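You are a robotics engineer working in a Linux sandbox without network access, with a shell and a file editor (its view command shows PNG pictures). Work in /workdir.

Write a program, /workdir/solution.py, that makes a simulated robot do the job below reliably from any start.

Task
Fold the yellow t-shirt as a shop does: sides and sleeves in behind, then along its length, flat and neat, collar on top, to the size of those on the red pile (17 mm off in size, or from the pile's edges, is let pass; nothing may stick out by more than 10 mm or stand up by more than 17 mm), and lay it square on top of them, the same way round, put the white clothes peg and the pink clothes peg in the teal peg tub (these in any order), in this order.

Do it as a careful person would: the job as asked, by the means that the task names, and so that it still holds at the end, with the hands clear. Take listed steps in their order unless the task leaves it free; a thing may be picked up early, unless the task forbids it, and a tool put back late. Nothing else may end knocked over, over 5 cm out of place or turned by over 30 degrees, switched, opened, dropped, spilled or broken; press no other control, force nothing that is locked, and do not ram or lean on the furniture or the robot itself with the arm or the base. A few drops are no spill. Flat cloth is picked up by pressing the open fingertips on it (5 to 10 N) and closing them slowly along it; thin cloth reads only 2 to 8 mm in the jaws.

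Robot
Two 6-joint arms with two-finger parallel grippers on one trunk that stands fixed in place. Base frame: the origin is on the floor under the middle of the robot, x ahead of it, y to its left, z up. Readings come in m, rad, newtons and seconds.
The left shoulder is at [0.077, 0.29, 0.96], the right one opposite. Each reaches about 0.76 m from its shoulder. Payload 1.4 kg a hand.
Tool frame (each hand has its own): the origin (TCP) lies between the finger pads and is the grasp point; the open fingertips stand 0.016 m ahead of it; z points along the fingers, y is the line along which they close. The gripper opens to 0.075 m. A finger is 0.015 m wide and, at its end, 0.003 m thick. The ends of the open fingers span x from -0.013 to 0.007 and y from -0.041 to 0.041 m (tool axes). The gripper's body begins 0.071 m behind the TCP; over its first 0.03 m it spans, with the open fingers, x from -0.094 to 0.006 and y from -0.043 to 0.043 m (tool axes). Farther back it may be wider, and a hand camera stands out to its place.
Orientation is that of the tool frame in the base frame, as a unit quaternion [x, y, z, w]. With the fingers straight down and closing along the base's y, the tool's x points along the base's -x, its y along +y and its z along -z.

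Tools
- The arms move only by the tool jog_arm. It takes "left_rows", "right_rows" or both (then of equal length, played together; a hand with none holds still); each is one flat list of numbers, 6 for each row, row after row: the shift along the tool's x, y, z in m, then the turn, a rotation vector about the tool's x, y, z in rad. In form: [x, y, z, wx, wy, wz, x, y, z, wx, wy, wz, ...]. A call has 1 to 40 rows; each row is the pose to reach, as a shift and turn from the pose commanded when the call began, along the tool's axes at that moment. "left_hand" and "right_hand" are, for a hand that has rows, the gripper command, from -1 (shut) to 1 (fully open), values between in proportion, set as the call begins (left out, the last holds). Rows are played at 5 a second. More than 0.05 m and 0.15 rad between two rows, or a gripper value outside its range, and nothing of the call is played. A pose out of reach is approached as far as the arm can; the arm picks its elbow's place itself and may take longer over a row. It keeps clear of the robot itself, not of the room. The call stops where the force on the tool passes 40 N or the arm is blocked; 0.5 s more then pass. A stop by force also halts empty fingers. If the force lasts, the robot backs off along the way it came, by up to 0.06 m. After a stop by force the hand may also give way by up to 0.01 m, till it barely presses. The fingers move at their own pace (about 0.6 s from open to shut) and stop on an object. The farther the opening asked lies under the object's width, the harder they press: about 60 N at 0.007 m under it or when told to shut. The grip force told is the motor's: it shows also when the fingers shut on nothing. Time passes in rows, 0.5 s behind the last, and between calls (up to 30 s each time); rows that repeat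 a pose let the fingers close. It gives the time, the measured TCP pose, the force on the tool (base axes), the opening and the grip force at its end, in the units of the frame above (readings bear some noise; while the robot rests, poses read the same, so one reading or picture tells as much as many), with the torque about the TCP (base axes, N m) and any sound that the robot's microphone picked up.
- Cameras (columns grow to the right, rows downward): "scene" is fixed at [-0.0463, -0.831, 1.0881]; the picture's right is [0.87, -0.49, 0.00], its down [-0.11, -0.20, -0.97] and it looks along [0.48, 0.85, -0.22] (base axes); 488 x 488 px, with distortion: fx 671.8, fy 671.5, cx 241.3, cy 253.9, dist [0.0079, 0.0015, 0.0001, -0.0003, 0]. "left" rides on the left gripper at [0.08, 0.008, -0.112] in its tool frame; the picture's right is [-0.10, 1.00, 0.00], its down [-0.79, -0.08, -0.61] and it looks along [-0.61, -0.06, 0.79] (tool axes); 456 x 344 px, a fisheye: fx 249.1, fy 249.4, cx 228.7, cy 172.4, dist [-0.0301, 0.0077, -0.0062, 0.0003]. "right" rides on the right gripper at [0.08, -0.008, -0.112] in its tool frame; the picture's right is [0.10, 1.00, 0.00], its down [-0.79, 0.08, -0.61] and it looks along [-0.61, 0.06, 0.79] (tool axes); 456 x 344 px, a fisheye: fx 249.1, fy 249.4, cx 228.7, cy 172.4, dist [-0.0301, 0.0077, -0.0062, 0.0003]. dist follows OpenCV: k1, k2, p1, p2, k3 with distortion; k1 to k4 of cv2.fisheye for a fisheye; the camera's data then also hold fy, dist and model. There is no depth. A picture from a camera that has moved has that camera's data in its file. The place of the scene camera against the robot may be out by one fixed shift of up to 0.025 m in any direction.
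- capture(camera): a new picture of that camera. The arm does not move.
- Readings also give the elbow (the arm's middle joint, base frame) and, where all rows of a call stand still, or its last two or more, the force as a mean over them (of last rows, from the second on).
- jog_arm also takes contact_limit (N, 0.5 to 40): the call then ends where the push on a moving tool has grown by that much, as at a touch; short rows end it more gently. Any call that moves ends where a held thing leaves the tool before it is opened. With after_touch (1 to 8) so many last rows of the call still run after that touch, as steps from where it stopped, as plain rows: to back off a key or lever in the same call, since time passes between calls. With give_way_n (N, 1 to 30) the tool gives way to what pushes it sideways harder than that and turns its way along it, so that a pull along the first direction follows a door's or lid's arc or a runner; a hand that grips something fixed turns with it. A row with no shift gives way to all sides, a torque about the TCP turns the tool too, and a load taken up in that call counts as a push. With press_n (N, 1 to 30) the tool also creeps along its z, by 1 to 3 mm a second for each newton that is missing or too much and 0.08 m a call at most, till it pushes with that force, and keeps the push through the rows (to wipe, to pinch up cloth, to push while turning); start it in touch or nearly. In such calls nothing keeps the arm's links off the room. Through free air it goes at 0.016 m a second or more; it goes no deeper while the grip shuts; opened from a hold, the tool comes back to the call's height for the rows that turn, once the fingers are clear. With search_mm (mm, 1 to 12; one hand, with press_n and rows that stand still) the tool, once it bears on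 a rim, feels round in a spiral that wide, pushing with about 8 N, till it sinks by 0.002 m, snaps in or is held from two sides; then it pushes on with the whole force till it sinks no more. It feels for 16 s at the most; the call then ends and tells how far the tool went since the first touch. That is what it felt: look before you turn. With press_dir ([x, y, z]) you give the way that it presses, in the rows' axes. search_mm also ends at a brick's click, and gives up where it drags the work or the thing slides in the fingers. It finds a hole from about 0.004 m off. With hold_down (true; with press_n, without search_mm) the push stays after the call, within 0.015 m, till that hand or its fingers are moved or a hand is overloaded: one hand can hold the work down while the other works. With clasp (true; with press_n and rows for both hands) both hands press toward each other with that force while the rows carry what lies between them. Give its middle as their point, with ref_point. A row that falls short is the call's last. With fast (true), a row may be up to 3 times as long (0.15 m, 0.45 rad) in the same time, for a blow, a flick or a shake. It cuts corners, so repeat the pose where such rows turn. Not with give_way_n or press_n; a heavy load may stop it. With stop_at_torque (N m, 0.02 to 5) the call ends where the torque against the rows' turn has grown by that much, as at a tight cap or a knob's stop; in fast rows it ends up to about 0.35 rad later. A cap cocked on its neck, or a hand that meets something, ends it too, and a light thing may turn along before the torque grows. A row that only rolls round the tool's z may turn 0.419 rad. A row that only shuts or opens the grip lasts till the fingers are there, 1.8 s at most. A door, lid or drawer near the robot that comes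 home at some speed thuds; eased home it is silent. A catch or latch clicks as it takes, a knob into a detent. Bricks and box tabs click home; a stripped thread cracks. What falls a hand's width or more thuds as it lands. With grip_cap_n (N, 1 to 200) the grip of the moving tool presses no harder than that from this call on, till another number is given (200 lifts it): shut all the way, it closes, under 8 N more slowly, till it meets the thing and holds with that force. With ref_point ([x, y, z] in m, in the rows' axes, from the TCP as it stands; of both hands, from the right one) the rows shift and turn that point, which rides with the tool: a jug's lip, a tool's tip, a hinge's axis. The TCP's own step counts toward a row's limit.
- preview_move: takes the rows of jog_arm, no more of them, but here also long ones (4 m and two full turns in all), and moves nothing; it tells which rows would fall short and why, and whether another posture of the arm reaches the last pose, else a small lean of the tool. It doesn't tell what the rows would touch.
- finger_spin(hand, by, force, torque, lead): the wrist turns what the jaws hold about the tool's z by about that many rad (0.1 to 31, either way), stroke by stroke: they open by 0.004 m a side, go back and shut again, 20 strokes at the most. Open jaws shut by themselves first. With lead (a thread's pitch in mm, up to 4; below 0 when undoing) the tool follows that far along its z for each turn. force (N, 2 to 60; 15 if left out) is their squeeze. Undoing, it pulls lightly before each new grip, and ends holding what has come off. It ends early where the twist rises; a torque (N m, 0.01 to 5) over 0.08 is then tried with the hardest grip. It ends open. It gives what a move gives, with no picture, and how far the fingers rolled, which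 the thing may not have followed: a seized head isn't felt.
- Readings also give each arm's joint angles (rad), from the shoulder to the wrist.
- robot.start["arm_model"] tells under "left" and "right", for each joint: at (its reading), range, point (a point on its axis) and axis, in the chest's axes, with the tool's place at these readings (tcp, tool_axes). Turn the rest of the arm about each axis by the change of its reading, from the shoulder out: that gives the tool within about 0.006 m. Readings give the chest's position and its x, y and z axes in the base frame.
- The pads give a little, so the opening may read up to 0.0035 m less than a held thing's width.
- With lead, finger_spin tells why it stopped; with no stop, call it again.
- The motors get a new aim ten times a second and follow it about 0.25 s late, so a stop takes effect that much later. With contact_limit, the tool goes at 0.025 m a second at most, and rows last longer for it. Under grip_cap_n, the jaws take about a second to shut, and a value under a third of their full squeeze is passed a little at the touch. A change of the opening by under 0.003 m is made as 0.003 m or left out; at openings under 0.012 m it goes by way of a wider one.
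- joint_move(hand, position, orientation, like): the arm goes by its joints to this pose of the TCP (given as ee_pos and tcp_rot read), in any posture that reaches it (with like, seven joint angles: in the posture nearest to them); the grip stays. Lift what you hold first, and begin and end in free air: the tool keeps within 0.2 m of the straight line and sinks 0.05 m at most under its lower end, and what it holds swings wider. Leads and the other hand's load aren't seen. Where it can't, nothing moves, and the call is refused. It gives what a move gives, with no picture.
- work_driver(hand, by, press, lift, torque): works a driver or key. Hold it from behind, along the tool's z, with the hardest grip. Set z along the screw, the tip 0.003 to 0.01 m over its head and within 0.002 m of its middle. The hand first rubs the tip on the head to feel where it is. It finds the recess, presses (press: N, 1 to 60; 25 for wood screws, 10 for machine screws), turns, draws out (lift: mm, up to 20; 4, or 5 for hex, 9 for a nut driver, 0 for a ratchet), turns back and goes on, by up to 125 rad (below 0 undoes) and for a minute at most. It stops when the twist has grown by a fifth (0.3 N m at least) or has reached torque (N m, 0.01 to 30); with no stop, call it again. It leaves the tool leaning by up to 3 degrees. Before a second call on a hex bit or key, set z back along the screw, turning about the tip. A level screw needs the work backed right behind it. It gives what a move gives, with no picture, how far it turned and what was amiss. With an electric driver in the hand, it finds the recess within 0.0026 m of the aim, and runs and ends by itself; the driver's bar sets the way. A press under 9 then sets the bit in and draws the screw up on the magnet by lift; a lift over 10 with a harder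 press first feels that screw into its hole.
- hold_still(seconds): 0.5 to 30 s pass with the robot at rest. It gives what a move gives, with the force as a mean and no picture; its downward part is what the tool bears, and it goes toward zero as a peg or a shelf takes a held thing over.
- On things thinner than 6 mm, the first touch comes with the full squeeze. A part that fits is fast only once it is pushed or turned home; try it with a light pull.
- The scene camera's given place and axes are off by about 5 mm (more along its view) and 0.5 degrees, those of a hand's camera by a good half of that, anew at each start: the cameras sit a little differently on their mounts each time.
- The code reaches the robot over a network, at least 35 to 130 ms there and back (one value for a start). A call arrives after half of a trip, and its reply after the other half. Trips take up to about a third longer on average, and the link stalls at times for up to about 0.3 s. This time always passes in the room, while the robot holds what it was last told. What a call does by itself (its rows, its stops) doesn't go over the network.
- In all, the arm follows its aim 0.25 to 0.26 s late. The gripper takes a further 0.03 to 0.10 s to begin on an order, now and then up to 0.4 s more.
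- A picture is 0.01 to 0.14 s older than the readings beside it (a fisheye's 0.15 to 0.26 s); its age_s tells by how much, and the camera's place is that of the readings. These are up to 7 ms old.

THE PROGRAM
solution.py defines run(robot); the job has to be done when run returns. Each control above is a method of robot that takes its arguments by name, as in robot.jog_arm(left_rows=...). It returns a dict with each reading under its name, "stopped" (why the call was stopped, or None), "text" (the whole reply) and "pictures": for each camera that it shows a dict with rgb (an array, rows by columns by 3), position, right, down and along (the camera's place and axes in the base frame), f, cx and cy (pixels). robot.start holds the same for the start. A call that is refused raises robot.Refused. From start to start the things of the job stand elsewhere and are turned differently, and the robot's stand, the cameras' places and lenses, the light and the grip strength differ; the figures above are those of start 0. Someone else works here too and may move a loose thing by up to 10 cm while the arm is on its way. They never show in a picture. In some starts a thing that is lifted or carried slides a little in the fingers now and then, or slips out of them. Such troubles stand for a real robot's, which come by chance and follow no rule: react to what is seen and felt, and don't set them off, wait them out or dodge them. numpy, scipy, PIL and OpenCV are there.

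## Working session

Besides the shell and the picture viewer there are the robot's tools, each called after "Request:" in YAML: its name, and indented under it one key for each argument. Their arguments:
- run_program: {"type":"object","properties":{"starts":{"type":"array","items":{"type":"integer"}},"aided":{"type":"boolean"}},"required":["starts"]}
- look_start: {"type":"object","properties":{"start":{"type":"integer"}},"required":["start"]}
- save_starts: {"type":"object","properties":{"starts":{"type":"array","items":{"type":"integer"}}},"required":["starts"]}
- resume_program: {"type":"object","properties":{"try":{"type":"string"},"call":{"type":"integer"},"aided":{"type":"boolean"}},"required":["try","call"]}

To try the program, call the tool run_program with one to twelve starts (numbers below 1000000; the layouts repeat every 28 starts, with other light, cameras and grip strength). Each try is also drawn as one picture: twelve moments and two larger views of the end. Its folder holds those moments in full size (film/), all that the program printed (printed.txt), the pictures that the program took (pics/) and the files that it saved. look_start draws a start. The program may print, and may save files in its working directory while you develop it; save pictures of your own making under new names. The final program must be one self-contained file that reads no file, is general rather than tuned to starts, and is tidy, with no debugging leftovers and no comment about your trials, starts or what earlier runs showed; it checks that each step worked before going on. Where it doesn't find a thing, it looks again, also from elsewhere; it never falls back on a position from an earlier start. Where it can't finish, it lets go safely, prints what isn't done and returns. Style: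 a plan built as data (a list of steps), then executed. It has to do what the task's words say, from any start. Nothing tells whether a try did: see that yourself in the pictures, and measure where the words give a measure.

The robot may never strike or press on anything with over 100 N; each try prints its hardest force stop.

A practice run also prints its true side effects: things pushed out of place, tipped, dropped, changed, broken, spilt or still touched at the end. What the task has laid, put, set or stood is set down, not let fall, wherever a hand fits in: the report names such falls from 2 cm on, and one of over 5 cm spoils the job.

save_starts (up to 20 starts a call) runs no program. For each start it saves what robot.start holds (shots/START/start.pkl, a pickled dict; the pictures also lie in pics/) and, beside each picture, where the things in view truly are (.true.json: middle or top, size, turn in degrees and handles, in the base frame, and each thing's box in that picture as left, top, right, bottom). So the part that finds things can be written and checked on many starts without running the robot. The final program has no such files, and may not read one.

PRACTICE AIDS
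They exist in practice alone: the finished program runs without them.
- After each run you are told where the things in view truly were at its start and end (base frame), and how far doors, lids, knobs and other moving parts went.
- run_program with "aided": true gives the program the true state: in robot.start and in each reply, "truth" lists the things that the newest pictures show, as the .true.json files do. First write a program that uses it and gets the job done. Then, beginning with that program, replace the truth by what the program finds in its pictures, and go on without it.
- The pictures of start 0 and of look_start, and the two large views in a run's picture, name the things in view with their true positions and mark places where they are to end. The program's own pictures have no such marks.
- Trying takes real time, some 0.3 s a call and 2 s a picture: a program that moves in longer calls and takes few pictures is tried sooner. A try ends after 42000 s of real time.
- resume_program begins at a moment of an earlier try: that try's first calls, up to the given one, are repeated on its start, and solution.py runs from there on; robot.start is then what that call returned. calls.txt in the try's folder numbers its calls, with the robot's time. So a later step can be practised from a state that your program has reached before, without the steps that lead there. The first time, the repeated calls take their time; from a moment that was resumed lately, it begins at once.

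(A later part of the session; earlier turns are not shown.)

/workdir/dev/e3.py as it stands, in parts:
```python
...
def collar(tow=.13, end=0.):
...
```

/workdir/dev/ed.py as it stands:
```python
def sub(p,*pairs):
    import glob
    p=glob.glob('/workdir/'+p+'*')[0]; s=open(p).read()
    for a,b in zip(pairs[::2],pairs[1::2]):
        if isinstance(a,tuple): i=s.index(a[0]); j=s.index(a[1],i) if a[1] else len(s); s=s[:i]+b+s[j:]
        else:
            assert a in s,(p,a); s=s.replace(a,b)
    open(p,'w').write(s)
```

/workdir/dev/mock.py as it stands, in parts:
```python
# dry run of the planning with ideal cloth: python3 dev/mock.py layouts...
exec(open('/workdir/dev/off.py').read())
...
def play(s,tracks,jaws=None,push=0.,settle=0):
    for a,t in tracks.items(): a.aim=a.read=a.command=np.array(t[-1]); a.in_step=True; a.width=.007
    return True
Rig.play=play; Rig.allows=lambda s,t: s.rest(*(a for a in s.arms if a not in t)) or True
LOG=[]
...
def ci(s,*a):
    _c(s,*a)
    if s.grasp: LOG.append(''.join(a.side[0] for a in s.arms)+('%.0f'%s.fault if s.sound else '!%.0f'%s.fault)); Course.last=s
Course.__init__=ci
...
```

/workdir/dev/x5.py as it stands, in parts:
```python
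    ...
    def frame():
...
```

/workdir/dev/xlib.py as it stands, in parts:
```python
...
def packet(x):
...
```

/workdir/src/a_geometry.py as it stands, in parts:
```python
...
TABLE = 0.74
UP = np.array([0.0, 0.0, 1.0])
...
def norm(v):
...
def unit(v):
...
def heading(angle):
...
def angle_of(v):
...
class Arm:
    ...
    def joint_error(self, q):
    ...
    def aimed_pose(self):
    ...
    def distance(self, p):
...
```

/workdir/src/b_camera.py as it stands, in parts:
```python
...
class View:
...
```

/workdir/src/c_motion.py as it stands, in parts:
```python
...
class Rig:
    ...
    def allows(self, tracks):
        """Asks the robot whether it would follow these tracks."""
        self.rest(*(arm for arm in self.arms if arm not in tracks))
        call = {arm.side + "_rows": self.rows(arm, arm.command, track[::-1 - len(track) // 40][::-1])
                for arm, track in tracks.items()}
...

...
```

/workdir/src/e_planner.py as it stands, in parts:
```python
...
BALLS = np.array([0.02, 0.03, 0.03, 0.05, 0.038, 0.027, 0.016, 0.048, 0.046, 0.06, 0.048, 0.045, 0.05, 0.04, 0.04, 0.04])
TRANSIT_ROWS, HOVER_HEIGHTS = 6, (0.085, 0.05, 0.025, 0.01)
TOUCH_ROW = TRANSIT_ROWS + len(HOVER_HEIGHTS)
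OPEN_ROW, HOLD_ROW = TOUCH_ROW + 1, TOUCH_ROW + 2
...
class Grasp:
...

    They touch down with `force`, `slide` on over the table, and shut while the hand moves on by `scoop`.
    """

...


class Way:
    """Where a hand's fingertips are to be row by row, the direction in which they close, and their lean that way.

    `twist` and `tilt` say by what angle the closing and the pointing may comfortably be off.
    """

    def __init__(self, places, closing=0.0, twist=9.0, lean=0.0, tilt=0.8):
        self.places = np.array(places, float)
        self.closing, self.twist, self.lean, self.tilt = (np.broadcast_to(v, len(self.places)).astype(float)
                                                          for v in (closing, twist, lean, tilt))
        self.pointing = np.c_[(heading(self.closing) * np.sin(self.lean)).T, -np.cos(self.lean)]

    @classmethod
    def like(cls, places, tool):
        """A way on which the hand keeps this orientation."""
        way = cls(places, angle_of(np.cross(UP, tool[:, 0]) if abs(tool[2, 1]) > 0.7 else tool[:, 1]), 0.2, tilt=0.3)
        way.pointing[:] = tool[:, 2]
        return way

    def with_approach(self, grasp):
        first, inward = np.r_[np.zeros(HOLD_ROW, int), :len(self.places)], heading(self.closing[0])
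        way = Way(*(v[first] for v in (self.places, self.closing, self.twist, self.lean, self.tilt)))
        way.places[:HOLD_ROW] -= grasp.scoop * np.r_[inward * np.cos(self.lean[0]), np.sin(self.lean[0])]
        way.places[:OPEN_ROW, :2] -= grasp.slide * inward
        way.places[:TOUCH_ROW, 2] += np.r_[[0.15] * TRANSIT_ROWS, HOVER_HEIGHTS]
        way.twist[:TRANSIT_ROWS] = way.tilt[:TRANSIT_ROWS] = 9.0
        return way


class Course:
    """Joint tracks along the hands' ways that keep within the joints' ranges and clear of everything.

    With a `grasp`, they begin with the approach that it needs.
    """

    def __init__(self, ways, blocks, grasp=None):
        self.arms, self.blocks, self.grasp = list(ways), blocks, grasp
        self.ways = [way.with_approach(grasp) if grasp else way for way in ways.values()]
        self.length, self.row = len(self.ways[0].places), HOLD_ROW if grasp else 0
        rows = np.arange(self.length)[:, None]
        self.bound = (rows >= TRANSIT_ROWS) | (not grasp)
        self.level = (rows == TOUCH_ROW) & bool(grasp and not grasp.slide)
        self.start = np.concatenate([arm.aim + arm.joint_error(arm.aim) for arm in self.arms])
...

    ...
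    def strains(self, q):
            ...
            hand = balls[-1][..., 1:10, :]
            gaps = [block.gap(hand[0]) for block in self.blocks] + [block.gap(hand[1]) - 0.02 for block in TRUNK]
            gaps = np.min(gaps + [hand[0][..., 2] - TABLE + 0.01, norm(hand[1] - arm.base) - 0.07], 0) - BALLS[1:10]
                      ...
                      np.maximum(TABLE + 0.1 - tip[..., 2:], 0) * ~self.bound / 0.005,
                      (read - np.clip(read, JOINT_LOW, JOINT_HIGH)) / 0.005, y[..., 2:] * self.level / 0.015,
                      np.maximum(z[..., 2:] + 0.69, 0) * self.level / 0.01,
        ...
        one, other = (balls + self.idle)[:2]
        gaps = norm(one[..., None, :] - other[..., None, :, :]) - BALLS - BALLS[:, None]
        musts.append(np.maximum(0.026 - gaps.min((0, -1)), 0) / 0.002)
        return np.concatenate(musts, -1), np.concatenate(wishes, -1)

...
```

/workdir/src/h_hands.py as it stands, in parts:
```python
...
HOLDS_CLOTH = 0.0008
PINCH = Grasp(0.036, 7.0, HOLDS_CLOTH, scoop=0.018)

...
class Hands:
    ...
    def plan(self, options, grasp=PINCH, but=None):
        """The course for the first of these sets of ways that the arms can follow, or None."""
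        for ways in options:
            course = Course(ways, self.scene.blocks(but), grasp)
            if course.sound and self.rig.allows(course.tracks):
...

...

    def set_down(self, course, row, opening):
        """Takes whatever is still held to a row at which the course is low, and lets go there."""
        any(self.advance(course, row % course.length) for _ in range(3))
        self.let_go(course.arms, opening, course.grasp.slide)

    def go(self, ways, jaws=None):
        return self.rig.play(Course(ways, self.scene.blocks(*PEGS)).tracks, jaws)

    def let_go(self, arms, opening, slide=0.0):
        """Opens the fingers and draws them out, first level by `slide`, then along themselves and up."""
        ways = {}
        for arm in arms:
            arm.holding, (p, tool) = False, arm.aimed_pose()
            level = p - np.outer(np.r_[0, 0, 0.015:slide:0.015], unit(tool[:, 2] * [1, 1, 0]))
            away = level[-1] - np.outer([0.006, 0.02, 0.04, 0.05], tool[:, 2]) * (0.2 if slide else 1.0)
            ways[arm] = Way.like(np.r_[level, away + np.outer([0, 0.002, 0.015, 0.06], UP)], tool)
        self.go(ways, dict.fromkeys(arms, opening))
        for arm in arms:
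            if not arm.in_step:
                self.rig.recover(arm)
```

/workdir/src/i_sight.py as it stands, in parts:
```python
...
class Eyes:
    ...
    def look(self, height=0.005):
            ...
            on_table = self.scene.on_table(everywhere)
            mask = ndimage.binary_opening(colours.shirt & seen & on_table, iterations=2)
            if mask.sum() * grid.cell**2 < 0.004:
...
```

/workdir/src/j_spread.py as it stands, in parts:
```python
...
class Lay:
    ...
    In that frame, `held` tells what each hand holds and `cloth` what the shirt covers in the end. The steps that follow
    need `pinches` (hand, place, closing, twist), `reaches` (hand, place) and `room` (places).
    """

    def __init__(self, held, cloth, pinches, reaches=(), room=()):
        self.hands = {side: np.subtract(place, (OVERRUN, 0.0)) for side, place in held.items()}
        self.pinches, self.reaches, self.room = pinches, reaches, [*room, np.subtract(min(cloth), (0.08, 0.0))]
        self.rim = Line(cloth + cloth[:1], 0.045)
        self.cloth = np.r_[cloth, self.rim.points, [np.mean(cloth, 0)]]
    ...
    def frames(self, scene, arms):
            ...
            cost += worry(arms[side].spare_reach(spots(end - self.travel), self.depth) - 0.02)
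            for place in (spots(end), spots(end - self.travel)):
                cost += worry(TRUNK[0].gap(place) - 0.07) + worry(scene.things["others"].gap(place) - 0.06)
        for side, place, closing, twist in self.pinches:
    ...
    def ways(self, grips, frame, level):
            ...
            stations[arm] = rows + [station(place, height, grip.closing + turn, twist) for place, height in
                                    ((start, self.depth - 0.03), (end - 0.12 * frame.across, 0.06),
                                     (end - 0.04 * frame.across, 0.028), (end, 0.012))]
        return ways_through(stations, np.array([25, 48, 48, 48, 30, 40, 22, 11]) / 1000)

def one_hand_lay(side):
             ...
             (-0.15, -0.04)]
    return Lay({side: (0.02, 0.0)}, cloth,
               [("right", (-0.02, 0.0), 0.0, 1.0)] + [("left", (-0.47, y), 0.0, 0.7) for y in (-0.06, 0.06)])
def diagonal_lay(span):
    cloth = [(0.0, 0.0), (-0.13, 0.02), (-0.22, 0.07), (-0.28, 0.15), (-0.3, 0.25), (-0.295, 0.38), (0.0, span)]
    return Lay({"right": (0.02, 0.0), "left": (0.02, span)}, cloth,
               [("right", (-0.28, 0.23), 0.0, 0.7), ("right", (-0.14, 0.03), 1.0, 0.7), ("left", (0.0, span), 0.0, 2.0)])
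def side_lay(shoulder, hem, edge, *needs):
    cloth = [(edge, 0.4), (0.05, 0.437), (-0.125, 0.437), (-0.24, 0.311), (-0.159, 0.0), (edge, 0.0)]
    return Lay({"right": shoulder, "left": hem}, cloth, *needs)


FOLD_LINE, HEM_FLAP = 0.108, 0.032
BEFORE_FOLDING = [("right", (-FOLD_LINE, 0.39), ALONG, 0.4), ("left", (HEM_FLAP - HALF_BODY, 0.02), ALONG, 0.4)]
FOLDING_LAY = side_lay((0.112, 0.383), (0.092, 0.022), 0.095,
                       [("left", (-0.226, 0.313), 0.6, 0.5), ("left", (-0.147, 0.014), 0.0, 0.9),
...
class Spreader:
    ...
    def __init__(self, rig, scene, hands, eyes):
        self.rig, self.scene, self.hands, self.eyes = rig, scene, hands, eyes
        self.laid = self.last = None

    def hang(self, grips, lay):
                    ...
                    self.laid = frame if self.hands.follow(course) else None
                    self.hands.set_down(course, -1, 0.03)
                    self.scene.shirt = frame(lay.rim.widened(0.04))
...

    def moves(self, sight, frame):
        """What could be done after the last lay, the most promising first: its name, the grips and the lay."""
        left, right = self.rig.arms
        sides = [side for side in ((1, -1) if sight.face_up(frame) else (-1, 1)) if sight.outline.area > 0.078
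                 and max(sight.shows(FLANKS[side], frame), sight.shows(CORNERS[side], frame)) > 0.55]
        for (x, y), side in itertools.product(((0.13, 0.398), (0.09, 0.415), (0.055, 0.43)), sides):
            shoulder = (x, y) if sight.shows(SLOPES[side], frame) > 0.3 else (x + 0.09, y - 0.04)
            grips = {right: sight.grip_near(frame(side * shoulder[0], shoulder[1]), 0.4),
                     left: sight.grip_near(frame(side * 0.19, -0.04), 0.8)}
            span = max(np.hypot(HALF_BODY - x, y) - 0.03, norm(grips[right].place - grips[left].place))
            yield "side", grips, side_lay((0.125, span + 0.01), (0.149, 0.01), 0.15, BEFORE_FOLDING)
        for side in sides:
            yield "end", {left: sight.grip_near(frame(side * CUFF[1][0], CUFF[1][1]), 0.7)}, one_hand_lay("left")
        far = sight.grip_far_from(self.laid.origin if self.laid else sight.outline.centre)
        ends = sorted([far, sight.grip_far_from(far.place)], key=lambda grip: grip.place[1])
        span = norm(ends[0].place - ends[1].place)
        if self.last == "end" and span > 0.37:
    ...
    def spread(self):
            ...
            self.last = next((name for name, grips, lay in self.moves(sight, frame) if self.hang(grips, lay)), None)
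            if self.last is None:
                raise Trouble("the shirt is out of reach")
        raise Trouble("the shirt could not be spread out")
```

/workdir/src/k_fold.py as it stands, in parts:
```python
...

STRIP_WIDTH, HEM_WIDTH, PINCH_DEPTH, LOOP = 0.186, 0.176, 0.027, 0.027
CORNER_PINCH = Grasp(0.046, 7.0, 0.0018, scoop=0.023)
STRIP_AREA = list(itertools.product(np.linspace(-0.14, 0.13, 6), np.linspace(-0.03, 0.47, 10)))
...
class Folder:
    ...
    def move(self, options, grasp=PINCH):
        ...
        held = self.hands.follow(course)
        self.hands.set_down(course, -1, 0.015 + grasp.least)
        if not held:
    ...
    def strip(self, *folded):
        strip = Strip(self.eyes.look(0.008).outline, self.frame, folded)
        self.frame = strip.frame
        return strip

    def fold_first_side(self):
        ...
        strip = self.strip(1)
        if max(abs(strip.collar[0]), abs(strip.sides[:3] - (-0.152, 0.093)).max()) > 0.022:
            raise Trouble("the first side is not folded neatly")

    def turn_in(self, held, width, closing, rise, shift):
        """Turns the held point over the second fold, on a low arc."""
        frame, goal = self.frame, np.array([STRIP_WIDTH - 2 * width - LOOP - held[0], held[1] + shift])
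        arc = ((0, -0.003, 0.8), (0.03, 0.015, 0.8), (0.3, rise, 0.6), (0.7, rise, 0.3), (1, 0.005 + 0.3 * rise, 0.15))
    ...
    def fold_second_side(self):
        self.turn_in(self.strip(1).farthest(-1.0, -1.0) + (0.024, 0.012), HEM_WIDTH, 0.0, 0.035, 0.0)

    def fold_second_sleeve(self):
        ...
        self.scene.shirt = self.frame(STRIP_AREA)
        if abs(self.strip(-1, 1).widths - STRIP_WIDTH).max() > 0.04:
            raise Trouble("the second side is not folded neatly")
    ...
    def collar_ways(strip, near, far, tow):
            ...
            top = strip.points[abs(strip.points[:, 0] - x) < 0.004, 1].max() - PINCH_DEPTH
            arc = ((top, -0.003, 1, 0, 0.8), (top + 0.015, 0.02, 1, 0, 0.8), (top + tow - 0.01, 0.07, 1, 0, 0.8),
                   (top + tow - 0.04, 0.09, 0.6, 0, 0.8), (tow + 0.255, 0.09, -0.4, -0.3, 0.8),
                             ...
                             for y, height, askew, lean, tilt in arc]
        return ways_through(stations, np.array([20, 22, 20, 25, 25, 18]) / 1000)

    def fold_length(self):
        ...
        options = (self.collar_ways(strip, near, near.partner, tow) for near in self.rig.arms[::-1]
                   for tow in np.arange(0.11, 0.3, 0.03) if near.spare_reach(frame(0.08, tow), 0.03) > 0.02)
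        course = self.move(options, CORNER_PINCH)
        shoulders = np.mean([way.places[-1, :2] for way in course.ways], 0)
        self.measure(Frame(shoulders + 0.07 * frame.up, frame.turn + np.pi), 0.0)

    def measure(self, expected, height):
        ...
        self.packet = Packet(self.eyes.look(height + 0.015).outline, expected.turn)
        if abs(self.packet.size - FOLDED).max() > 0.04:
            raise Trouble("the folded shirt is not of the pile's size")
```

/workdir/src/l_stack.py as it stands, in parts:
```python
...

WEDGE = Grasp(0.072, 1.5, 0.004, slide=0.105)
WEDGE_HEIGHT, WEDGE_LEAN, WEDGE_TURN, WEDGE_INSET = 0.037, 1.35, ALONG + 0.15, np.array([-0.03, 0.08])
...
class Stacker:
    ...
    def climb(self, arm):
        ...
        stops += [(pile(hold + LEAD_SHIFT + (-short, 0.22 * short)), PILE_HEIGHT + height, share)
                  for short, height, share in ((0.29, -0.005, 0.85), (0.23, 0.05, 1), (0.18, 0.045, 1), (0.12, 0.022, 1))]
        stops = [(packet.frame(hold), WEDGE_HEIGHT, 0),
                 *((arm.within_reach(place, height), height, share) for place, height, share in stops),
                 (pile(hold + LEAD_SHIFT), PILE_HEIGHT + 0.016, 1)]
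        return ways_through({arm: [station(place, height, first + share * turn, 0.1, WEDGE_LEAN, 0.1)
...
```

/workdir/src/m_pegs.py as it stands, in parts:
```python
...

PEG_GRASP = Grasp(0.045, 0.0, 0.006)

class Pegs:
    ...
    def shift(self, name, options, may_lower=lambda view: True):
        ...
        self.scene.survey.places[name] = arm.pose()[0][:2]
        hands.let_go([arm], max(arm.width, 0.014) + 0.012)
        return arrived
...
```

```bash
cd /workdir
python3 - <<'P'
exec(open('dev/ed.py').read())
sub('src/e',
"TRANSIT_ROWS, HOVER_HEIGHTS = 6, (0.085, 0.05, 0.025, 0.01)\n",
"TRANSIT_ROWS, HOVER_HEIGHTS, HOVER_ASIDE = 7, (0.085, 0.05, 0.025, 0.01), (0.06, 0.025, 0.0, 0.0)\n",
('    They touch down with `force`','class Way'),
'''    They touch down with `force`, `slide` on over the table, and shut while the hand moves on by `scoop`. To let go they
    open by `release`. The hand gives other things a `berth`.
    """

    def __init__(self, opening, force, least, release, scoop=0.0, slide=0.0, berth=0.012):
        self.opening, self.force, self.least, self.release = opening, force, least, release
        self.scoop, self.slide, self.berth = scoop, slide, berth


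''',
'''    `twist` and `tilt` say by what angle the closing and the pointing may comfortably be off.''',
'''    `twist`, `tilt` and `slack` say by how much the closing, the pointing and the place may comfortably be off.''',
'''    def __init__(self, places, closing=0.0, twist=9.0, lean=0.0, tilt=0.8):
        self.places = np.array(places, float)
        self.closing, self.twist, self.lean, self.tilt = (np.broadcast_to(v, len(self.places)).astype(float)
                                                          for v in (closing, twist, lean, tilt))
''','''    def __init__(self, places, closing, twist, lean=0.0, tilt=0.8, slack=0.001):
        self.places = np.array(places, float)
        self.closing, self.twist, self.lean, self.tilt, self.slack = (np.broadcast_to(v, len(self.places)).astype(float)
                                                                      for v in (closing, twist, lean, tilt, slack))
''',
('    @classmethod\n    def like','class Course'),
'''    @classmethod
    def like(cls, places, tool, slack):
        """A way on which the hand keeps this orientation."""
        way = cls(places, angle_of(np.cross(UP, tool[:, 0]) if abs(tool[2, 1]) > 0.7 else tool[:, 1]), 0.2, 0.0, 0.3, slack)
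        way.pointing[:] = tool[:, 2]
        return way

    def with_approach(self, grasp, side):
        """The way with an approach before it that comes down from the arm's own `side`."""
        first, inward = np.r_[np.zeros(HOLD_ROW, int), :len(self.places)], heading(self.closing[0])
        way = Way(*(v[first] for v in (self.places, self.closing, self.twist, self.lean, self.tilt, self.slack)))
        way.places[:HOLD_ROW] -= grasp.scoop * np.r_[inward * np.cos(self.lean[0]), np.sin(self.lean[0])]
        way.places[:OPEN_ROW, :2] -= grasp.slide * inward
        way.places[:TOUCH_ROW, 2] += np.r_[[0.15] * TRANSIT_ROWS, HOVER_HEIGHTS]
        way.places[TRANSIT_ROWS:TOUCH_ROW, 1] += side * np.array(HOVER_ASIDE)
        way.slack[TRANSIT_ROWS:TOUCH_ROW] += 0.2 * np.array(HOVER_ASIDE)
        way.twist[:TRANSIT_ROWS] = way.tilt[:TRANSIT_ROWS] = way.slack[:TRANSIT_ROWS] = 9.0
        return way


''',
"        self.ways = [way.with_approach(grasp) if grasp else way for way in ways.values()]\n",
"        self.ways = [way.with_approach(grasp, arm.sign * (len(ways) - 1)) if grasp else way for arm, way in ways.items()]\n",
"        self.bound = (rows >= TRANSIT_ROWS) | (not grasp)\n",
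"        self.transit = (rows < TRANSIT_ROWS) & bool(grasp)\n        self.berth = (grasp.berth if grasp else 0.012) + 0.02 * self.transit\n",
('            gaps = [block.gap(hand[0]) for block','                      (read - np.clip'),
'''            gaps = [block.gap(hand[0]) - self.berth for block in self.blocks] + [block.gap(hand[1]) - 0.032 for block in TRUNK]
            gaps = np.min(gaps + [hand[0][..., 2] - TABLE - 0.002, norm(hand[1] - arm.base) - 0.082], 0) - BALLS[1:10]
            musts += [(tip - way.places) / way.slack[:, None], np.minimum(gaps, 0) / 0.002,
                      np.maximum(TABLE + 0.1 - tip[..., 2:], 0) * self.transit / 0.005,
''',
'''        gaps = norm(one[..., None, :] - other[..., None, :, :]) - BALLS - BALLS[:, None]
        musts.append(np.maximum(0.026 - gaps.min((0, -1)), 0) / 0.002)
''','''        gaps = (norm(one[..., None, :] - other[..., None, :, :]) - BALLS - BALLS[:, None]).min((0, -1))
        musts.append(np.maximum(0.028 + 0.05 * self.transit - gaps, 0) / 0.002)
        wishes.append(np.maximum(0.06 - gaps, 0) / 0.03)
''')
sub('src/c',"        self.rest(*(arm for arm in self.arms if arm not in tracks))\n","")
sub('src/h',
"PINCH = Grasp(0.036, 7.0, HOLDS_CLOTH, scoop=0.018)","PINCH = Grasp(0.036, 7.0, HOLDS_CLOTH, 0.018, scoop=0.018, berth=0.028)",
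'''        for ways in options:
            course''','''        self.rig.rest(*self.rig.arms)
        for ways in options:
            course''',
'''    def set_down(self, course, row, opening):
        """Takes whatever is still held to a row at which the course is low, and lets go there."""
        any(self.advance(course, row % course.length) for _ in range(3))
        self.let_go(course.arms, opening, course.grasp.slide)

    def go(self, ways, jaws=None):
        return self.rig.play(Course(ways, self.scene.blocks(*PEGS)).tracks, jaws)
''','''    def set_down(self, course):
        """Takes whatever is still held to the end of the course, and lets go there."""
        any(self.advance(course, course.length - 1) for _ in range(3))
        self.let_go(course.arms, course.grasp.release, course.grasp.slide)
''',
('    def let_go(self',None),
'''    def let_go(self, arms, opening, slide=0.0):
        """Opens the fingers and draws them out, level by `slide`, along themselves, up and apart, till they are empty."""
        for _ in range(3):
            ways = {}
            for arm in arms:
                arm.holding, (p, tool) = False, arm.aimed_pose()
                level = p - np.outer(np.r_[0, 0, 0.015:slide:0.015], unit(tool[:, 2] * [1, 1, 0]))
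                away = level[-1] - np.outer([0.006, 0.02, 0.04, 0.05, 0.05], tool[:, 2]) * (0.4 if slide else 1.0)
                away += np.c_[np.zeros(5), np.multiply([0, 0, 0, 0.02, 0.06], arm.sign * (len(arms) - 1)),
                              [0, 0.002, 0.015, 0.05, 0.07]]
                ways[arm] = Way.like(np.r_[level, away], tool, np.r_[[0.001] * len(level), 0.002, 0.003, 0.005, 0.01, 0.015])
            self.rig.play(Course(ways, self.scene.blocks(*PEGS)).tracks, dict.fromkeys(arms, opening))
            for arm in arms:
                if not arm.in_step:
                    self.rig.recover(arm)
            self.rig.grip(dict.fromkeys(arms, 0.0), 2)
            arms, opening, slide = [arm for arm in arms if arm.width > HOLDS_CLOTH], 0.05, 0.0
            if not arms:
                return


''')
sub('src/i',"colours.shirt & seen & on_table","(colours.shirt | colours.print) & seen & on_table")
sub('src/j',
"((start, self.depth - 0.03), (end - 0.12 * frame.across, 0.06),","((start + 0.04 * frame.across, self.depth - 0.025), (end - 0.11 * frame.across, 0.065),",
"np.array([25, 48, 48, 48, 30, 40, 22, 11])","np.array([25, 48, 48, 48, 35, 40, 22, 11])",
"self.hands.set_down(course, -1, 0.03)","self.hands.set_down(course)",
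"side_lay((0.112, 0.383), (0.092, 0.022), 0.095,","side_lay((0.112, 0.392), (0.092, 0.016), 0.095,",
"        self.laid = self.last = None\n","        self.laid = self.last = self.strip = None\n",
('        left, right = self.rig.arms\n        sides','        for side in sides:\n            yield "end"'),
'''        left, right = self.rig.arms
        sides = [side for side in ((1, -1) if sight.face_up(frame) else (-1, 1)) if sight.outline.area > 0.078
                 and max(sight.shows(FLANKS[side], frame), sight.shows(CORNERS[side], frame)) > 0.55]
        if self.strip and not sides:
            yield self.side_move(sight, self.strip(-0.075, 0.425), self.strip(-0.13, -0.04), 0.37)
        for (x, y), side in itertools.product(((0.13, 0.398), (0.09, 0.415), (0.055, 0.43)), sides):
            if sight.shows(SLOPES[side], frame) > 0.3:
                yield self.side_move(sight, frame(side * x, y), frame(side * 0.19, -0.04), np.hypot(HALF_BODY - x, y) - 0.03)
        for side in sides:
            corner = sight.grip_near(frame(side * 0.19, -0.04), 0.8)
            sleeve = sight.grip_far_from(corner.place)
            if sight.shows(CORNERS[side], frame) > 0.55 and corner.place[1] > sleeve.place[1]:
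                yield "across", {right: sleeve, left: corner}, diagonal_lay(norm(sleeve.place - corner.place) + 0.02)
''',
'''    def moves(self, sight, frame):''','''    def side_move(self, sight, shoulder, hem, span):
        grips = {self.rig.right: sight.grip_near(shoulder, 0.4), self.rig.left: sight.grip_near(hem, 0.8)}
        span = max(span, norm(grips[self.rig.right].place - grips[self.rig.left].place)) + 0.01
        return "side", grips, side_lay((0.125, span + 0.005), (0.149, 0.005), 0.15, BEFORE_FOLDING)

    def moves(self, sight, frame):''',
'''            if self.last is None:
''','''            self.strip = None
            if self.last is None:
''')
sub('src/k',
"STRIP_WIDTH, HEM_WIDTH, PINCH_DEPTH, LOOP = 0.186, 0.176, 0.027, 0.027","STRIP_WIDTH, HEM_WIDTH, PINCH_DEPTH, HEM_LOOP = 0.182, 0.168, 0.027, 0.015",
"Grasp(0.046, 7.0, 0.0018, scoop=0.023)","Grasp(0.046, 7.0, 0.0018, 0.018, scoop=0.023, berth=0.024)",
"self.hands.set_down(course, -1, 0.015 + grasp.least)","self.hands.set_down(course)",
"        self.frame = strip.frame\n","        self.frame = self.spreader.strip = strip.frame\n",
"        if max(abs(strip.collar[0]), abs(strip.sides[:3] - (-0.152, 0.093)).max()) > 0.022:\n",
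"        askew = max(abs(strip.collar[0]), abs(strip.sides[:3] - np.add((-HALF_BODY + 0.006, STRIP_WIDTH / 2), 0)).max())\n        if askew > 0.022 or strip.farthest(-1.0, 0.1)[0] > -0.21:\n".replace("np.add((-HALF_BODY + 0.006, STRIP_WIDTH / 2), 0)","(0.006 - HALF_BODY, STRIP_WIDTH / 2)"),
"STRIP_WIDTH - 2 * width - LOOP - held[0]","STRIP_WIDTH - 2 * width - held[0]",
"(0.024, 0.012), HEM_WIDTH, 0.0","(0.024, 0.012), HEM_WIDTH + HEM_LOOP / 2, 0.0",
"if abs(self.strip(-1, 1).widths - STRIP_WIDTH).max() > 0.04:","if abs(self.strip(-1, 1).widths - STRIP_WIDTH).max() > 0.028:",
('            arc = ((top, -0.003, 1','        return ways_through(stations, np.array([20, 22'),
'''            end = tow + LANDING[side] - top
            arc = ((top, -0.003, 1, 0, 0.8), (top + 0.015, 0.02, 1, 0, 0.8), (top + tow - 0.01, 0.07, 1, 0, 0.8),
                   (top + tow - 0.04, 0.09, 0.6, 0, 0.8), (tow + 0.235, 0.09, -0.4, -0.3, 0.8),
                   (end + 0.07, 0.07, -1, -0.7, 0.5), (end, 0.02, -1, -1.0, 0.25))
            stations[arm] = [station(frame(x + DRIFT * max(-askew, 0), y), height, frame.turn - ALONG - 0.7 * side * askew,
                                     0.25, lean, tilt) for y, height, askew, lean, tilt in arc]
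''',
"CORNER_PINCH = ","LANDING, DRIFT = {1: 0.34, -1: 0.327}, 0.01\nCORNER_PINCH = ",
"near.spare_reach(frame(0.08, tow), 0.03) > 0.02","near.spare_reach(frame(0.08, tow - 0.04), 0.03) > 0.035",
"np.arange(0.11, 0.3, 0.03)","np.arange(0.11, 0.3, 0.02)",
"        shoulders = np.mean(","        self.spreader.strip = None\n        shoulders = np.mean(",
"Frame(shoulders + 0.07 * frame.up","Frame(shoulders + 0.06 * frame.up",
"if abs(self.packet.size - FOLDED).max() > 0.04:","if abs(self.packet.size - FOLDED).max() > 0.025:")
sub('src/l',"Grasp(0.072, 1.5, 0.004, slide=0.105)","Grasp(0.072, 1.5, 0.004, 0.05, slide=0.105)",
"(0.12, 0.022, 1))","(0.12, 0.034, 1))","PILE_HEIGHT + 0.016, 1)","PILE_HEIGHT + 0.034, 1)")
sub('src/m',"Grasp(0.045, 0.0, 0.006)","Grasp(0.045, 0.0, 0.006, 0.03)","hands.let_go([arm], max(arm.width, 0.014) + 0.012)","hands.let_go([arm], PEG_GRASP.release)")
sub('dev/mock.py',"s.rest(*(a for a in s.arms if a not in t)) or True","True","a.width=.007","a.width=.007 if a.holding or len(t)==2 and t[0] is not t[1] or push else 0")
P
sed -n 1,8p dev/mock.py; cat dev/dry.py; ls dev/scene
```

```text
# dry run of the planning with ideal cloth: python3 dev/mock.py layouts...
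exec(open('/workdir/dev/off.py').read())
import time
def play(s,tracks,jaws=None,push=0.,settle=0):
    for a,t in tracks.items(): a.aim=a.read=a.command=np.array(t[-1]); a.in_step=True; a.width=.007 if a.holding or len(t)==2 and t[0] is not t[1] or push else 0
    return True
Rig.play=play; Rig.allows=lambda s,t: True
LOG=[]
# whole solution.py (with hooks) against a fake robot with ideal cloth: python3 dev/dry.py layout [tail]
import os,sys,pickle
N=int(sys.argv[1]); os.makedirs('/tmp/dry_start%d'%N,exist_ok=True); os.chdir('/tmp/dry_start%d'%N)
exec(open('/workdir/solution.py').read())
class R: start=pickle.load(open('/workdir/shots/0/start.pkl','rb')); Refused=KeyError
def keep_scene(sc): pass
def play(s,tracks,jaws=None,push=0.,settle=0):
    for a,t in tracks.items(): a.aim=a.read=a.command=np.array(t[-1]); a.in_step=True; a.width=.0065; s.commands(a,t,np.broadcast_to(push,len(t)))
    return True
Rig.play=play; Rig.allows=lambda s,t: s.rest(*(a for a in s.arms if a not in t)) or True
HALF=[(0,0),(.159,0),(.159,.258),*CUFF,(.21,.343),(.173,.373),SHOULDER_END]+HALF_COLLAR; FULL=np.array(HALF+mirrored(HALF)); W={}
def explore(sc):
    load_scene(sc,N); W.update(P=cv2.convexHull(np.float32(disc(sc.shirt.mean(0),.1)))[:,0],up=None,sc=sc); [sc.things.pop(p,0) for p in PEGS]
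    for a in sc.rig.arms: a.aim=a.rest_joints()
    SPY.truth={'yellow t-shirt':dict(own_corners=[[0,0,0]]*2+[[.4,.2,0]]*2,neck=[0,0,0],centre=[0,0,0],top_z=.75),'folded red t-shirt':dict(centre=[0,0,0],yaw=0)}
Scene.explore=explore
def clear_away(s,n): pass
Pegs.clear_away=Pegs.put_in_tub=clear_away; Scene.find_pile=lambda s: None
def snap(rig,arm):
    v=View(arm,None); g=Grid((.5,.2),.6,.001); im=np.zeros((g.size,g.size,3),np.uint8); im[:]=(70,90,125); cv2.fillPoly(im,[g.pixels(W['P']).round().astype(np.int32)],(180,140,30))
    if W['up'] is not None: cv2.circle(im,tuple(g.pixels(W['up']).astype(int)),25,(170,50,30),-1)
    v.rgb=g.sample(im,v.ground(np.stack(np.meshgrid(np.arange(456),np.arange(344)),-1),W.get('h',.005))); v.rgb[300:,170:290]=60; return v
Rig.snap=snap
watch(Lay,'ways',lambda s,r,g,f,*a: W.update(lay=s,f=f))
def laid(hands,r,course,*a):
    f,lay,w=W['f'],W['lay'],course.ways; n=NOTE[0]; RECT=np.array([(-.094,-.115),(.094,-.115),(.094,.115),(-.094,.115)]); mid=np.mean([x.places[-1,:2] for x in w],0)
    if n in('any','end'): W.update(P=f(lay.rim.widened(.01)))
    elif n=='ends':
        g=Frame((0,0),f.turn+np.pi-.9); g=Frame(f(0,.5)-g(.159,0),g.turn); W.update(P=g(FULL[1:-4]))
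    elif n=='side': W.update(P=f(FULL.clip(-1,[.15,1])),up=f(0,.283))
    elif n=='first_side': W.update(P=f(FULL.clip(-1,[.097,1])),up=None)
    elif n=='second_side': pass
    elif n=='second_sleeve': W.update(P=f(FULL.clip([-.09,-1],[.097,1])))
    else:
        g=Frame(mid+.075*f.up,f.turn+np.pi) if n=='its_length' else W['sc'].pile if n=='the_pile' else Frame(Frame(mid,w[0].closing[-1]-np.pi)(-.082,.015),w[0].closing[-1]-np.pi)
        W.update(P=g(RECT),up=g(0,-.04),h=.015+.042*(n=='the_pile'))
watch(Hands,'set_down',laid)
run(R); builtins.print(''.join(l[:170] for l in open('log.txt').readlines()[-int((sys.argv+[4])[2]):]))
0.pkl
1.pkl
11.pkl
12.pkl
13.pkl
14.pkl
15.pkl
16.pkl
17.pkl
18.pkl
19.pkl
2.pkl
20.pkl
21.pkl
22.pkl
24.pkl
25.pkl
26.pkl
29.pkl
3.pkl
31.pkl
32.pkl
35.pkl
37.pkl
38.pkl
39.pkl
4.pkl
40.pkl
42.pkl
47.pkl
48.pkl
49.pkl
5.pkl
50.pkl
51.pkl
52.pkl
53.pkl
54.pkl
55.pkl
56.pkl
57.pkl
59.pkl
6.pkl
60.pkl
62.pkl
64.pkl
66.pkl
67.pkl
68.pkl
69.pkl
72.pkl
76.pkl
8.pkl
p0.pk
p1.pk
p11.pk
p12.pk
p13.pk
p14.pk
p16.pk
p17.pk
p2.pk
p20.pk
p3.pk
p38.pk
p4.pk
p5.pk
p56.pk
p57.pk
p59.pk
p6.pk
p60.pk
p62.pk
p64.pk
p66.pk
p67.pk
p68.pk
p69.pk
p72.pk
p76.pk
p8.pk
```

```bash
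cd /workdir && python3 - <<'P'
exec(open('dev/ed.py').read())
sub('dev/mock.py',"a.width=.007 if a.holding or len(t)==2 and t[0] is not t[1] or push else 0","a.width=.007","Rig.play=play;","Rig.grip=lambda s,j,*a: [setattr(x,'width',0) for x in j]\nRig.play=play;")
sub('dev/dry.py',"s.rest(*(a for a in s.arms if a not in t)) or True","True","Rig.play=play;","Rig.grip=lambda s,j,*a: [setattr(x,'width',0) for x in j]\nRig.play=play;")
P
grep -h -A1 'look .* second_sleeve' runs/044_*/log.txt | grep strip | awk 'NR%2==0' | sed 's/.*strip //; s/collar.*//' | cut -c1-90; timeout 500 python3 dev/mock.py 29 31 35 37 39 42 47 49 50 51 53 55
```

```text
[[-122, -100, -98, -96, -94, -91], [105, 105, 103, 98, 92, 89]] 0.4261 
[[-94, -105, -112, -108, -102, -91], [106, 104, 101, 102, 102, 101]] 0.4308 
[[-96, -99, -99, -94, -94, -93], [95, 98, 99, 98, 93, 90]] 0.4175 
[[-111, -106, -101, -95, -99, -102], [112, 105, 102, 101, 102, 92]] 0.4189 
[[-99, -106, -102, -100, -98, -97], [103, 101, 104, 104, 100, 98]] 0.4345 
[[-95, -106, -110, -105, -101, -97], [104, 103, 101, 104, 102, 104]] 0.4326 
[[-97, -101, -101, -99, -118, -110], [95, 100, 103, 104, 104, 107]] 0.419 
[[-88, -101, -105, -96, -96, -95], [102, 96, 91, 97, 99, 103]] 0.4258 
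[[-99, -106, -98, -100, -99, -98], [107, 99, 100, 100, 98, 98]] 0.4227 
[[-92, -98, -102, -100, -101, -101], [95, 98, 98, 99, 99, 109]] 0.4337 
[[-92, -99, -97, -97, -94, -92], [98, 94, 96, 96, 94, 95]] 0.4295 
[[-102, -101, -100, -96, -96, -97], [105, 99, 100, 98, 96, 96]] 0.4267 
[[-92, -102, -102, -98, -101, -101], [96, 98, 99, 99, 100, 106]] 0.4268 
[[-94, -103, -105, -105, -99, -98], [109, 99, 100, 99, 102, 106]] 0.4259 
[[-99, -109, -111, -106, -100, -94], [111, 105, 105, 104, 100, 103]] 0.4318 

 29: R(0.36 -0.09 -108) l0 | C(0.64 0.02 -2) rl!11 rl!6 rl3 | D(0.54 0.49 165) rl0 | F(0.44 0.50 174) lr4 | G l0 l0 | H(0.41 0.32 -6) lr1 | 8s
 31: R(0.35 -0.20 -117) l0 | C(0.74 -0.11 9) rl2 | D(0.49 0.29 174) rl0 | F(0.41 0.39 179) lr1 | G l0 l0 | H(0.40 0.28 -1) lr0 | 6s
 35: R(0.34 -0.16 -103) l0 | C(0.65 -0.01 -2) rl!5 rl!8 rl0 | D(0.50 0.45 170) rl0 | F(0.44 0.47 174) lr2 | G l0 l0 | H(0.41 0.31 -6) lr1 | 8s
 37: R(0.35 -0.20 -103) l0 | C(0.70 -0.01 5) rl5 | D(0.51 0.41 170) rl1 | F(0.41 0.44 179) lr1 | G l0 l0 | H(0.40 0.33 -1) lr1 | 7s
 39: R(0.40 -0.04 -94) l0 | C(0.60 0.18 18) rl0 | D(0.62 0.43 110) rl3 | F(0.31 0.51 -177) lr0 | G l0 l1 | H(0.31 0.35 3) lr!8 lr2 | 6s
 42: R(0.40 -0.02 -94) l0 | C(0.57 0.19 18) rl!10 rl1 | D(0.61 0.49 119) rl1 | F(0.30 0.53 -177) lr0 | G l0 l0 | H(0.30 0.36 3) lr4 | 5s
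 47: R(0.40 -0.15 -108) l0 | C(0.74 -0.05 9) rl2 | D(0.49 0.34 179) rl0 | F(0.45 0.41 179) lr1 | G l0 l0 | H(0.44 0.31 -1) lr0 | 6s
 49: R(0.33 -0.10 -117) l0 | C(0.70 0.04 9) rl5 | D(0.53 0.45 165) rl1 | F(0.42 0.47 174) lr0 | G l0 l0 | H(0.40 0.31 -6) lr0 | 6s
 50: R(0.40 -0.02 -103) l0 | C(0.40 -0.02 -103) rl!12 rl!7 rl!7 rl!17 rl!5 | D(0.40 -0.02 -103)  | F(0.40 -0.02 -103)  | TROUBLE the shirt is out of reach l0 l!17 r!44 | 4s
 51: R(0.34 -0.26 -103) l0 | C(0.69 -0.05 5) rl!6 rl0 | D(0.48 0.36 174) rl1 | F(0.41 0.40 179) lr1 | G l1 l0 | H(0.40 0.30 -1) lr0 | 5s
 53: R(0.34 -0.06 -108) l0 | C(0.62 0.04 0) rl!14 rl!8 rl!7 rl5 | D(0.53 0.47 165) rl0 | F(0.40 0.49 179) lr4 | G l0 l0 | H(0.38 0.32 -1) lr1 | 7s
 55: R(0.35 -0.25 -112) l0 | C(0.74 -0.11 9) rl0 | D(0.48 0.29 174) rl1 | F(0.41 0.39 179) lr0 | G l0 l0 | H(0.40 0.28 -1) lr0 | 6s
```

```bash
cd /workdir && python3 - <<'P'
exec(open('dev/ed.py').read())
sub('src/j',
'''    need `pinches` (hand, place, closing, twist), `reaches` (hand, place) and `room` (places).
''','''    need `pinches` (hand, place, closing, twist), `reaches` (hand, place) and `room` (places). The hands end at `height`.
''',
"def __init__(self, held, cloth, pinches, reaches=(), room=()):","def __init__(self, held, cloth, height, pinches, reaches=(), room=()):",
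"        self.rim = Line(cloth","        self.height, self.rim = height, Line(cloth",
'''            for place in (spots(end), spots(end - self.travel)):
''','''            wrist = spots(end) + 0.12 * unit(arms[side].base[:2] - spots(end))
            cost += worry(scene.room(wrist)) * np.clip((arms[side].distance(spots(end)) - 0.55) / 0.2, 0, 1)
            for place in (spots(end), spots(end - self.travel)):
''',
"(end - 0.11 * frame.across, 0.065),\n                                     (end - 0.04 * frame.across, 0.028), (end, 0.012))]",
"(end - 0.11 * frame.across, 0.065),\n                                     (end - 0.04 * frame.across, 0.016 + self.height), (end, self.height))]",
"return Lay({side: (0.02, 0.0)}, cloth,","return Lay({side: (0.02, 0.0)}, cloth, 0.015,",
'"left": (0.02, span)}, cloth,','"left": (0.02, span)}, cloth, 0.035,',
'"left": hem}, cloth, *needs)','"left": hem}, cloth, 0.012, *needs)',
"FOLD_LINE, HEM_FLAP = 0.108, 0.032","FOLD_LINE, HEM_FLAP = 0.108, 0.042",
"(0.092, 0.016), 0.095,","(0.102, 0.016), 0.095,")
sub('src/k',"STRIP_WIDTH, HEM_WIDTH, PINCH_DEPTH, HEM_LOOP = 0.182, 0.168, 0.027, 0.015","STRIP_WIDTH, HEM_WIDTH, PINCH_DEPTH = 0.182, 0.172, 0.027","HEM_WIDTH + HEM_LOOP / 2","HEM_WIDTH")
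P
timeout 500 python3 dev/mock.py 29 35 37 39 42 49 50 53 2 5 13 16
```

```text
 29: R(0.36 -0.09 -108) l0 | C(0.69 0.06 9) rl2 | D(0.54 0.49 165) rl0 | F(0.44 0.50 174) lr4 | G l0 l0 | H(0.41 0.32 -6) lr1 | 7s
 35: R(0.34 -0.16 -103) l0 | C(0.70 0.02 9) rl0 | D(0.50 0.45 170) rl1 | F(0.44 0.47 174) lr2 | G l0 l0 | H(0.41 0.31 -6) lr1 | 7s
 37: R(0.34 -0.15 -117) l0 | C(0.71 0.00 9) rl0 | D(0.51 0.41 170) rl0 | F(0.41 0.43 179) lr1 | G l0 l0 | H(0.40 0.32 -1) lr1 | 6s
 39: R(0.40 -0.04 -94) l0 | C(0.60 0.18 18) rl0 | D(0.62 0.43 110) rl3 | F(0.31 0.51 -177) lr0 | G l0 l1 | H(0.31 0.35 3) lr!8 lr2 | 6s
 42: R(0.40 -0.02 -94) l0 | C(0.61 0.20 23) rl1 | D(0.61 0.49 119) rl1 | F(0.30 0.53 -177) lr0 | G l0 l0 | H(0.30 0.36 3) lr4 | 5s
 49: R(0.33 -0.10 -117) l0 | C(0.66 0.04 5) rl0 | D(0.53 0.45 165) rl1 | F(0.42 0.47 174) lr0 | G l0 l0 | H(0.40 0.31 -6) lr0 | 6s
 50: R(0.40 -0.02 -103) l0 | C(0.70 0.02 5) rl1 | D(0.51 0.44 174) rl3 | F(0.51 0.44 174) lr!8 lr!8 lr!8 lr!8 lr!8 | G l0 l2 | H(0.48 0.28 -6) lr2 | 8s
 53: R(0.34 -0.06 -108) l0 | C(0.65 0.06 5) rl!6 rl0 | D(0.53 0.47 165) rl0 | F(0.40 0.49 179) lr4 | G l0 l0 | H(0.38 0.32 -1) lr1 | 7s
 2: R(0.45 0.10 -71) l0 | C(0.56 0.11 9) rl0 | D(0.60 0.54 124) rl1 | F(0.34 0.60 -177) lr0 | G l0 l0 | H(0.34 0.36 3) lr3 | 5s
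 5: R(0.49 0.10 -67) l0 | C(0.59 0.18 14) rl1 | D(0.55 0.60 138) rl!8 rl2 | F(0.35 0.65 -177) lr3 | G l0 l0 | TROUBLE the shirt is out of reach rl!191 rl!174 rl!157 rl!140 rl!123 rl!106 | 13s
 13: R(0.48 -0.05 -94) l0 | C(0.61 0.02 -2) rl0 | D(0.45 0.53 165) rl0 | F(0.40 0.49 174) lr0 | G l0 l0 | H(0.37 0.33 -6) lr2 | 6s
 16: R(0.46 0.00 -85) l0 | C(0.61 0.11 9) rl0 | D(0.45 0.54 165) rl0 | F(0.36 0.51 179) lr0 | G l0 l0 | H(0.35 0.35 -1) lr4 | 7s
```

View /workdir/pics/tmp.png

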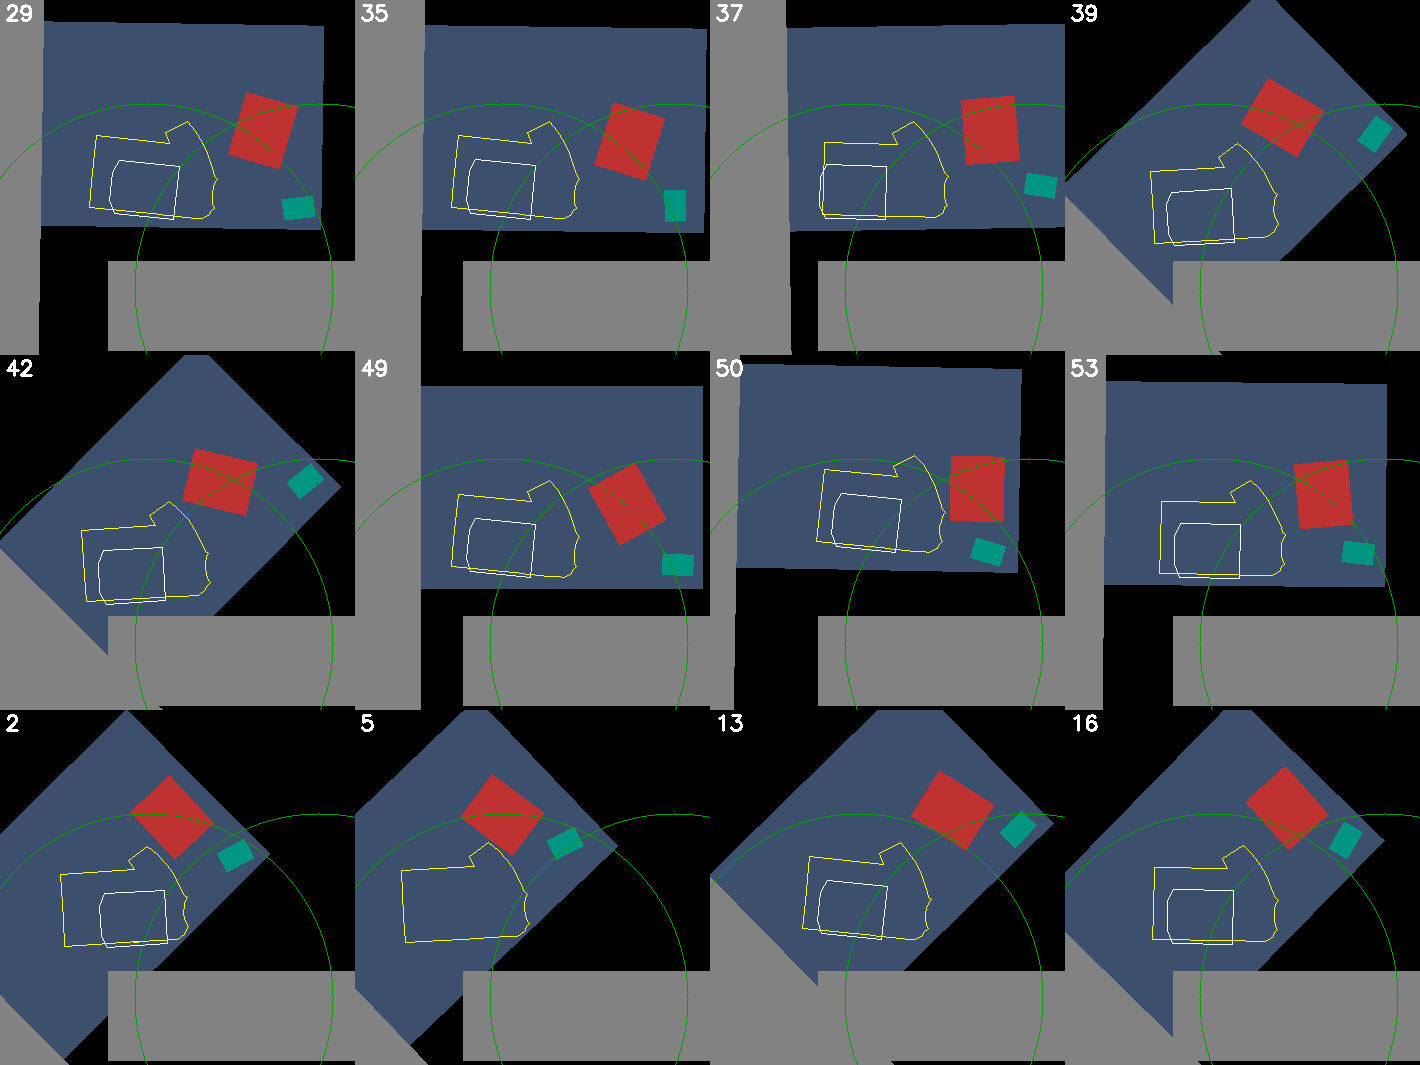

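```bash
cd /workdir && cat > dev/why.py <<'P'
# why(course): which constraint is worst
def why(c):
    q=np.hstack([t+np.array([a.joint_error(x) for x in t]) for a,t in c.tracks.items()]); m=abs(c.strains(q)[0])
    names=[]
    for a in c.arms: names+=[a.side[0]+':'+n for n in ['px','py','pz']+['gap%d'%i for i in range(1,10)]+['floor']+['j%d'%i for i in range(6)]+['level','lean','elbow']]
    names+=['arm%d'%i for i in range(16)]
    o=np.argsort(-m.max(0))[:3]
    return ' '.join('%s@%d=%.0f'%(names[k],m[:,k].argmax(),m[:,k].max()) for k in o)
P
python3 - <<'P'
exec(open('dev/ed.py').read())
sub('dev/mock.py',"else '!%.0f'%s.fault)","else '!(%s)'%why(s))","import time\n","import time\nexec(open('/workdir/dev/why.py').read())\n","LOG[:6]","LOG[:2]+LOG[2:][-1:]")
P
python3 dev/mock.py 50 5
```

```text
 50: R(0.40 -0.02 -103) l0 | C(0.70 0.02 5) rl1 | D(0.51 0.44 174) rl3 | F(0.51 0.44 174) lr!(r:gap2@11=8 r:level@11=3 r:pz@11=3) lr!(r:gap2@11=8 r:level@11=3 r:pz@11=3) lr!(r:gap2@11=8 r:level@11=3 r:pz@11=3) | G l0 l2 | H(0.48 0.28 -6) lr2 | 10s
 5: R(0.49 0.10 -67) l0 | C(0.59 0.18 14) rl1 | D(0.55 0.60 138) rl!(r:gap3@48=8 r:gap1@48=6 r:py@48=6) rl2 | F(0.35 0.65 -177) lr3 | G l0 l0 | TROUBLE the shirt is out of reach rl!(r:py@41=191 r:px@41=67 r:pz@41=41) rl!(r:py@42=174 r:px@42=64 r:pz@42=38) rl!(r:py@49=44 r:px@49=21 r:pz@49=13) | 15s
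```

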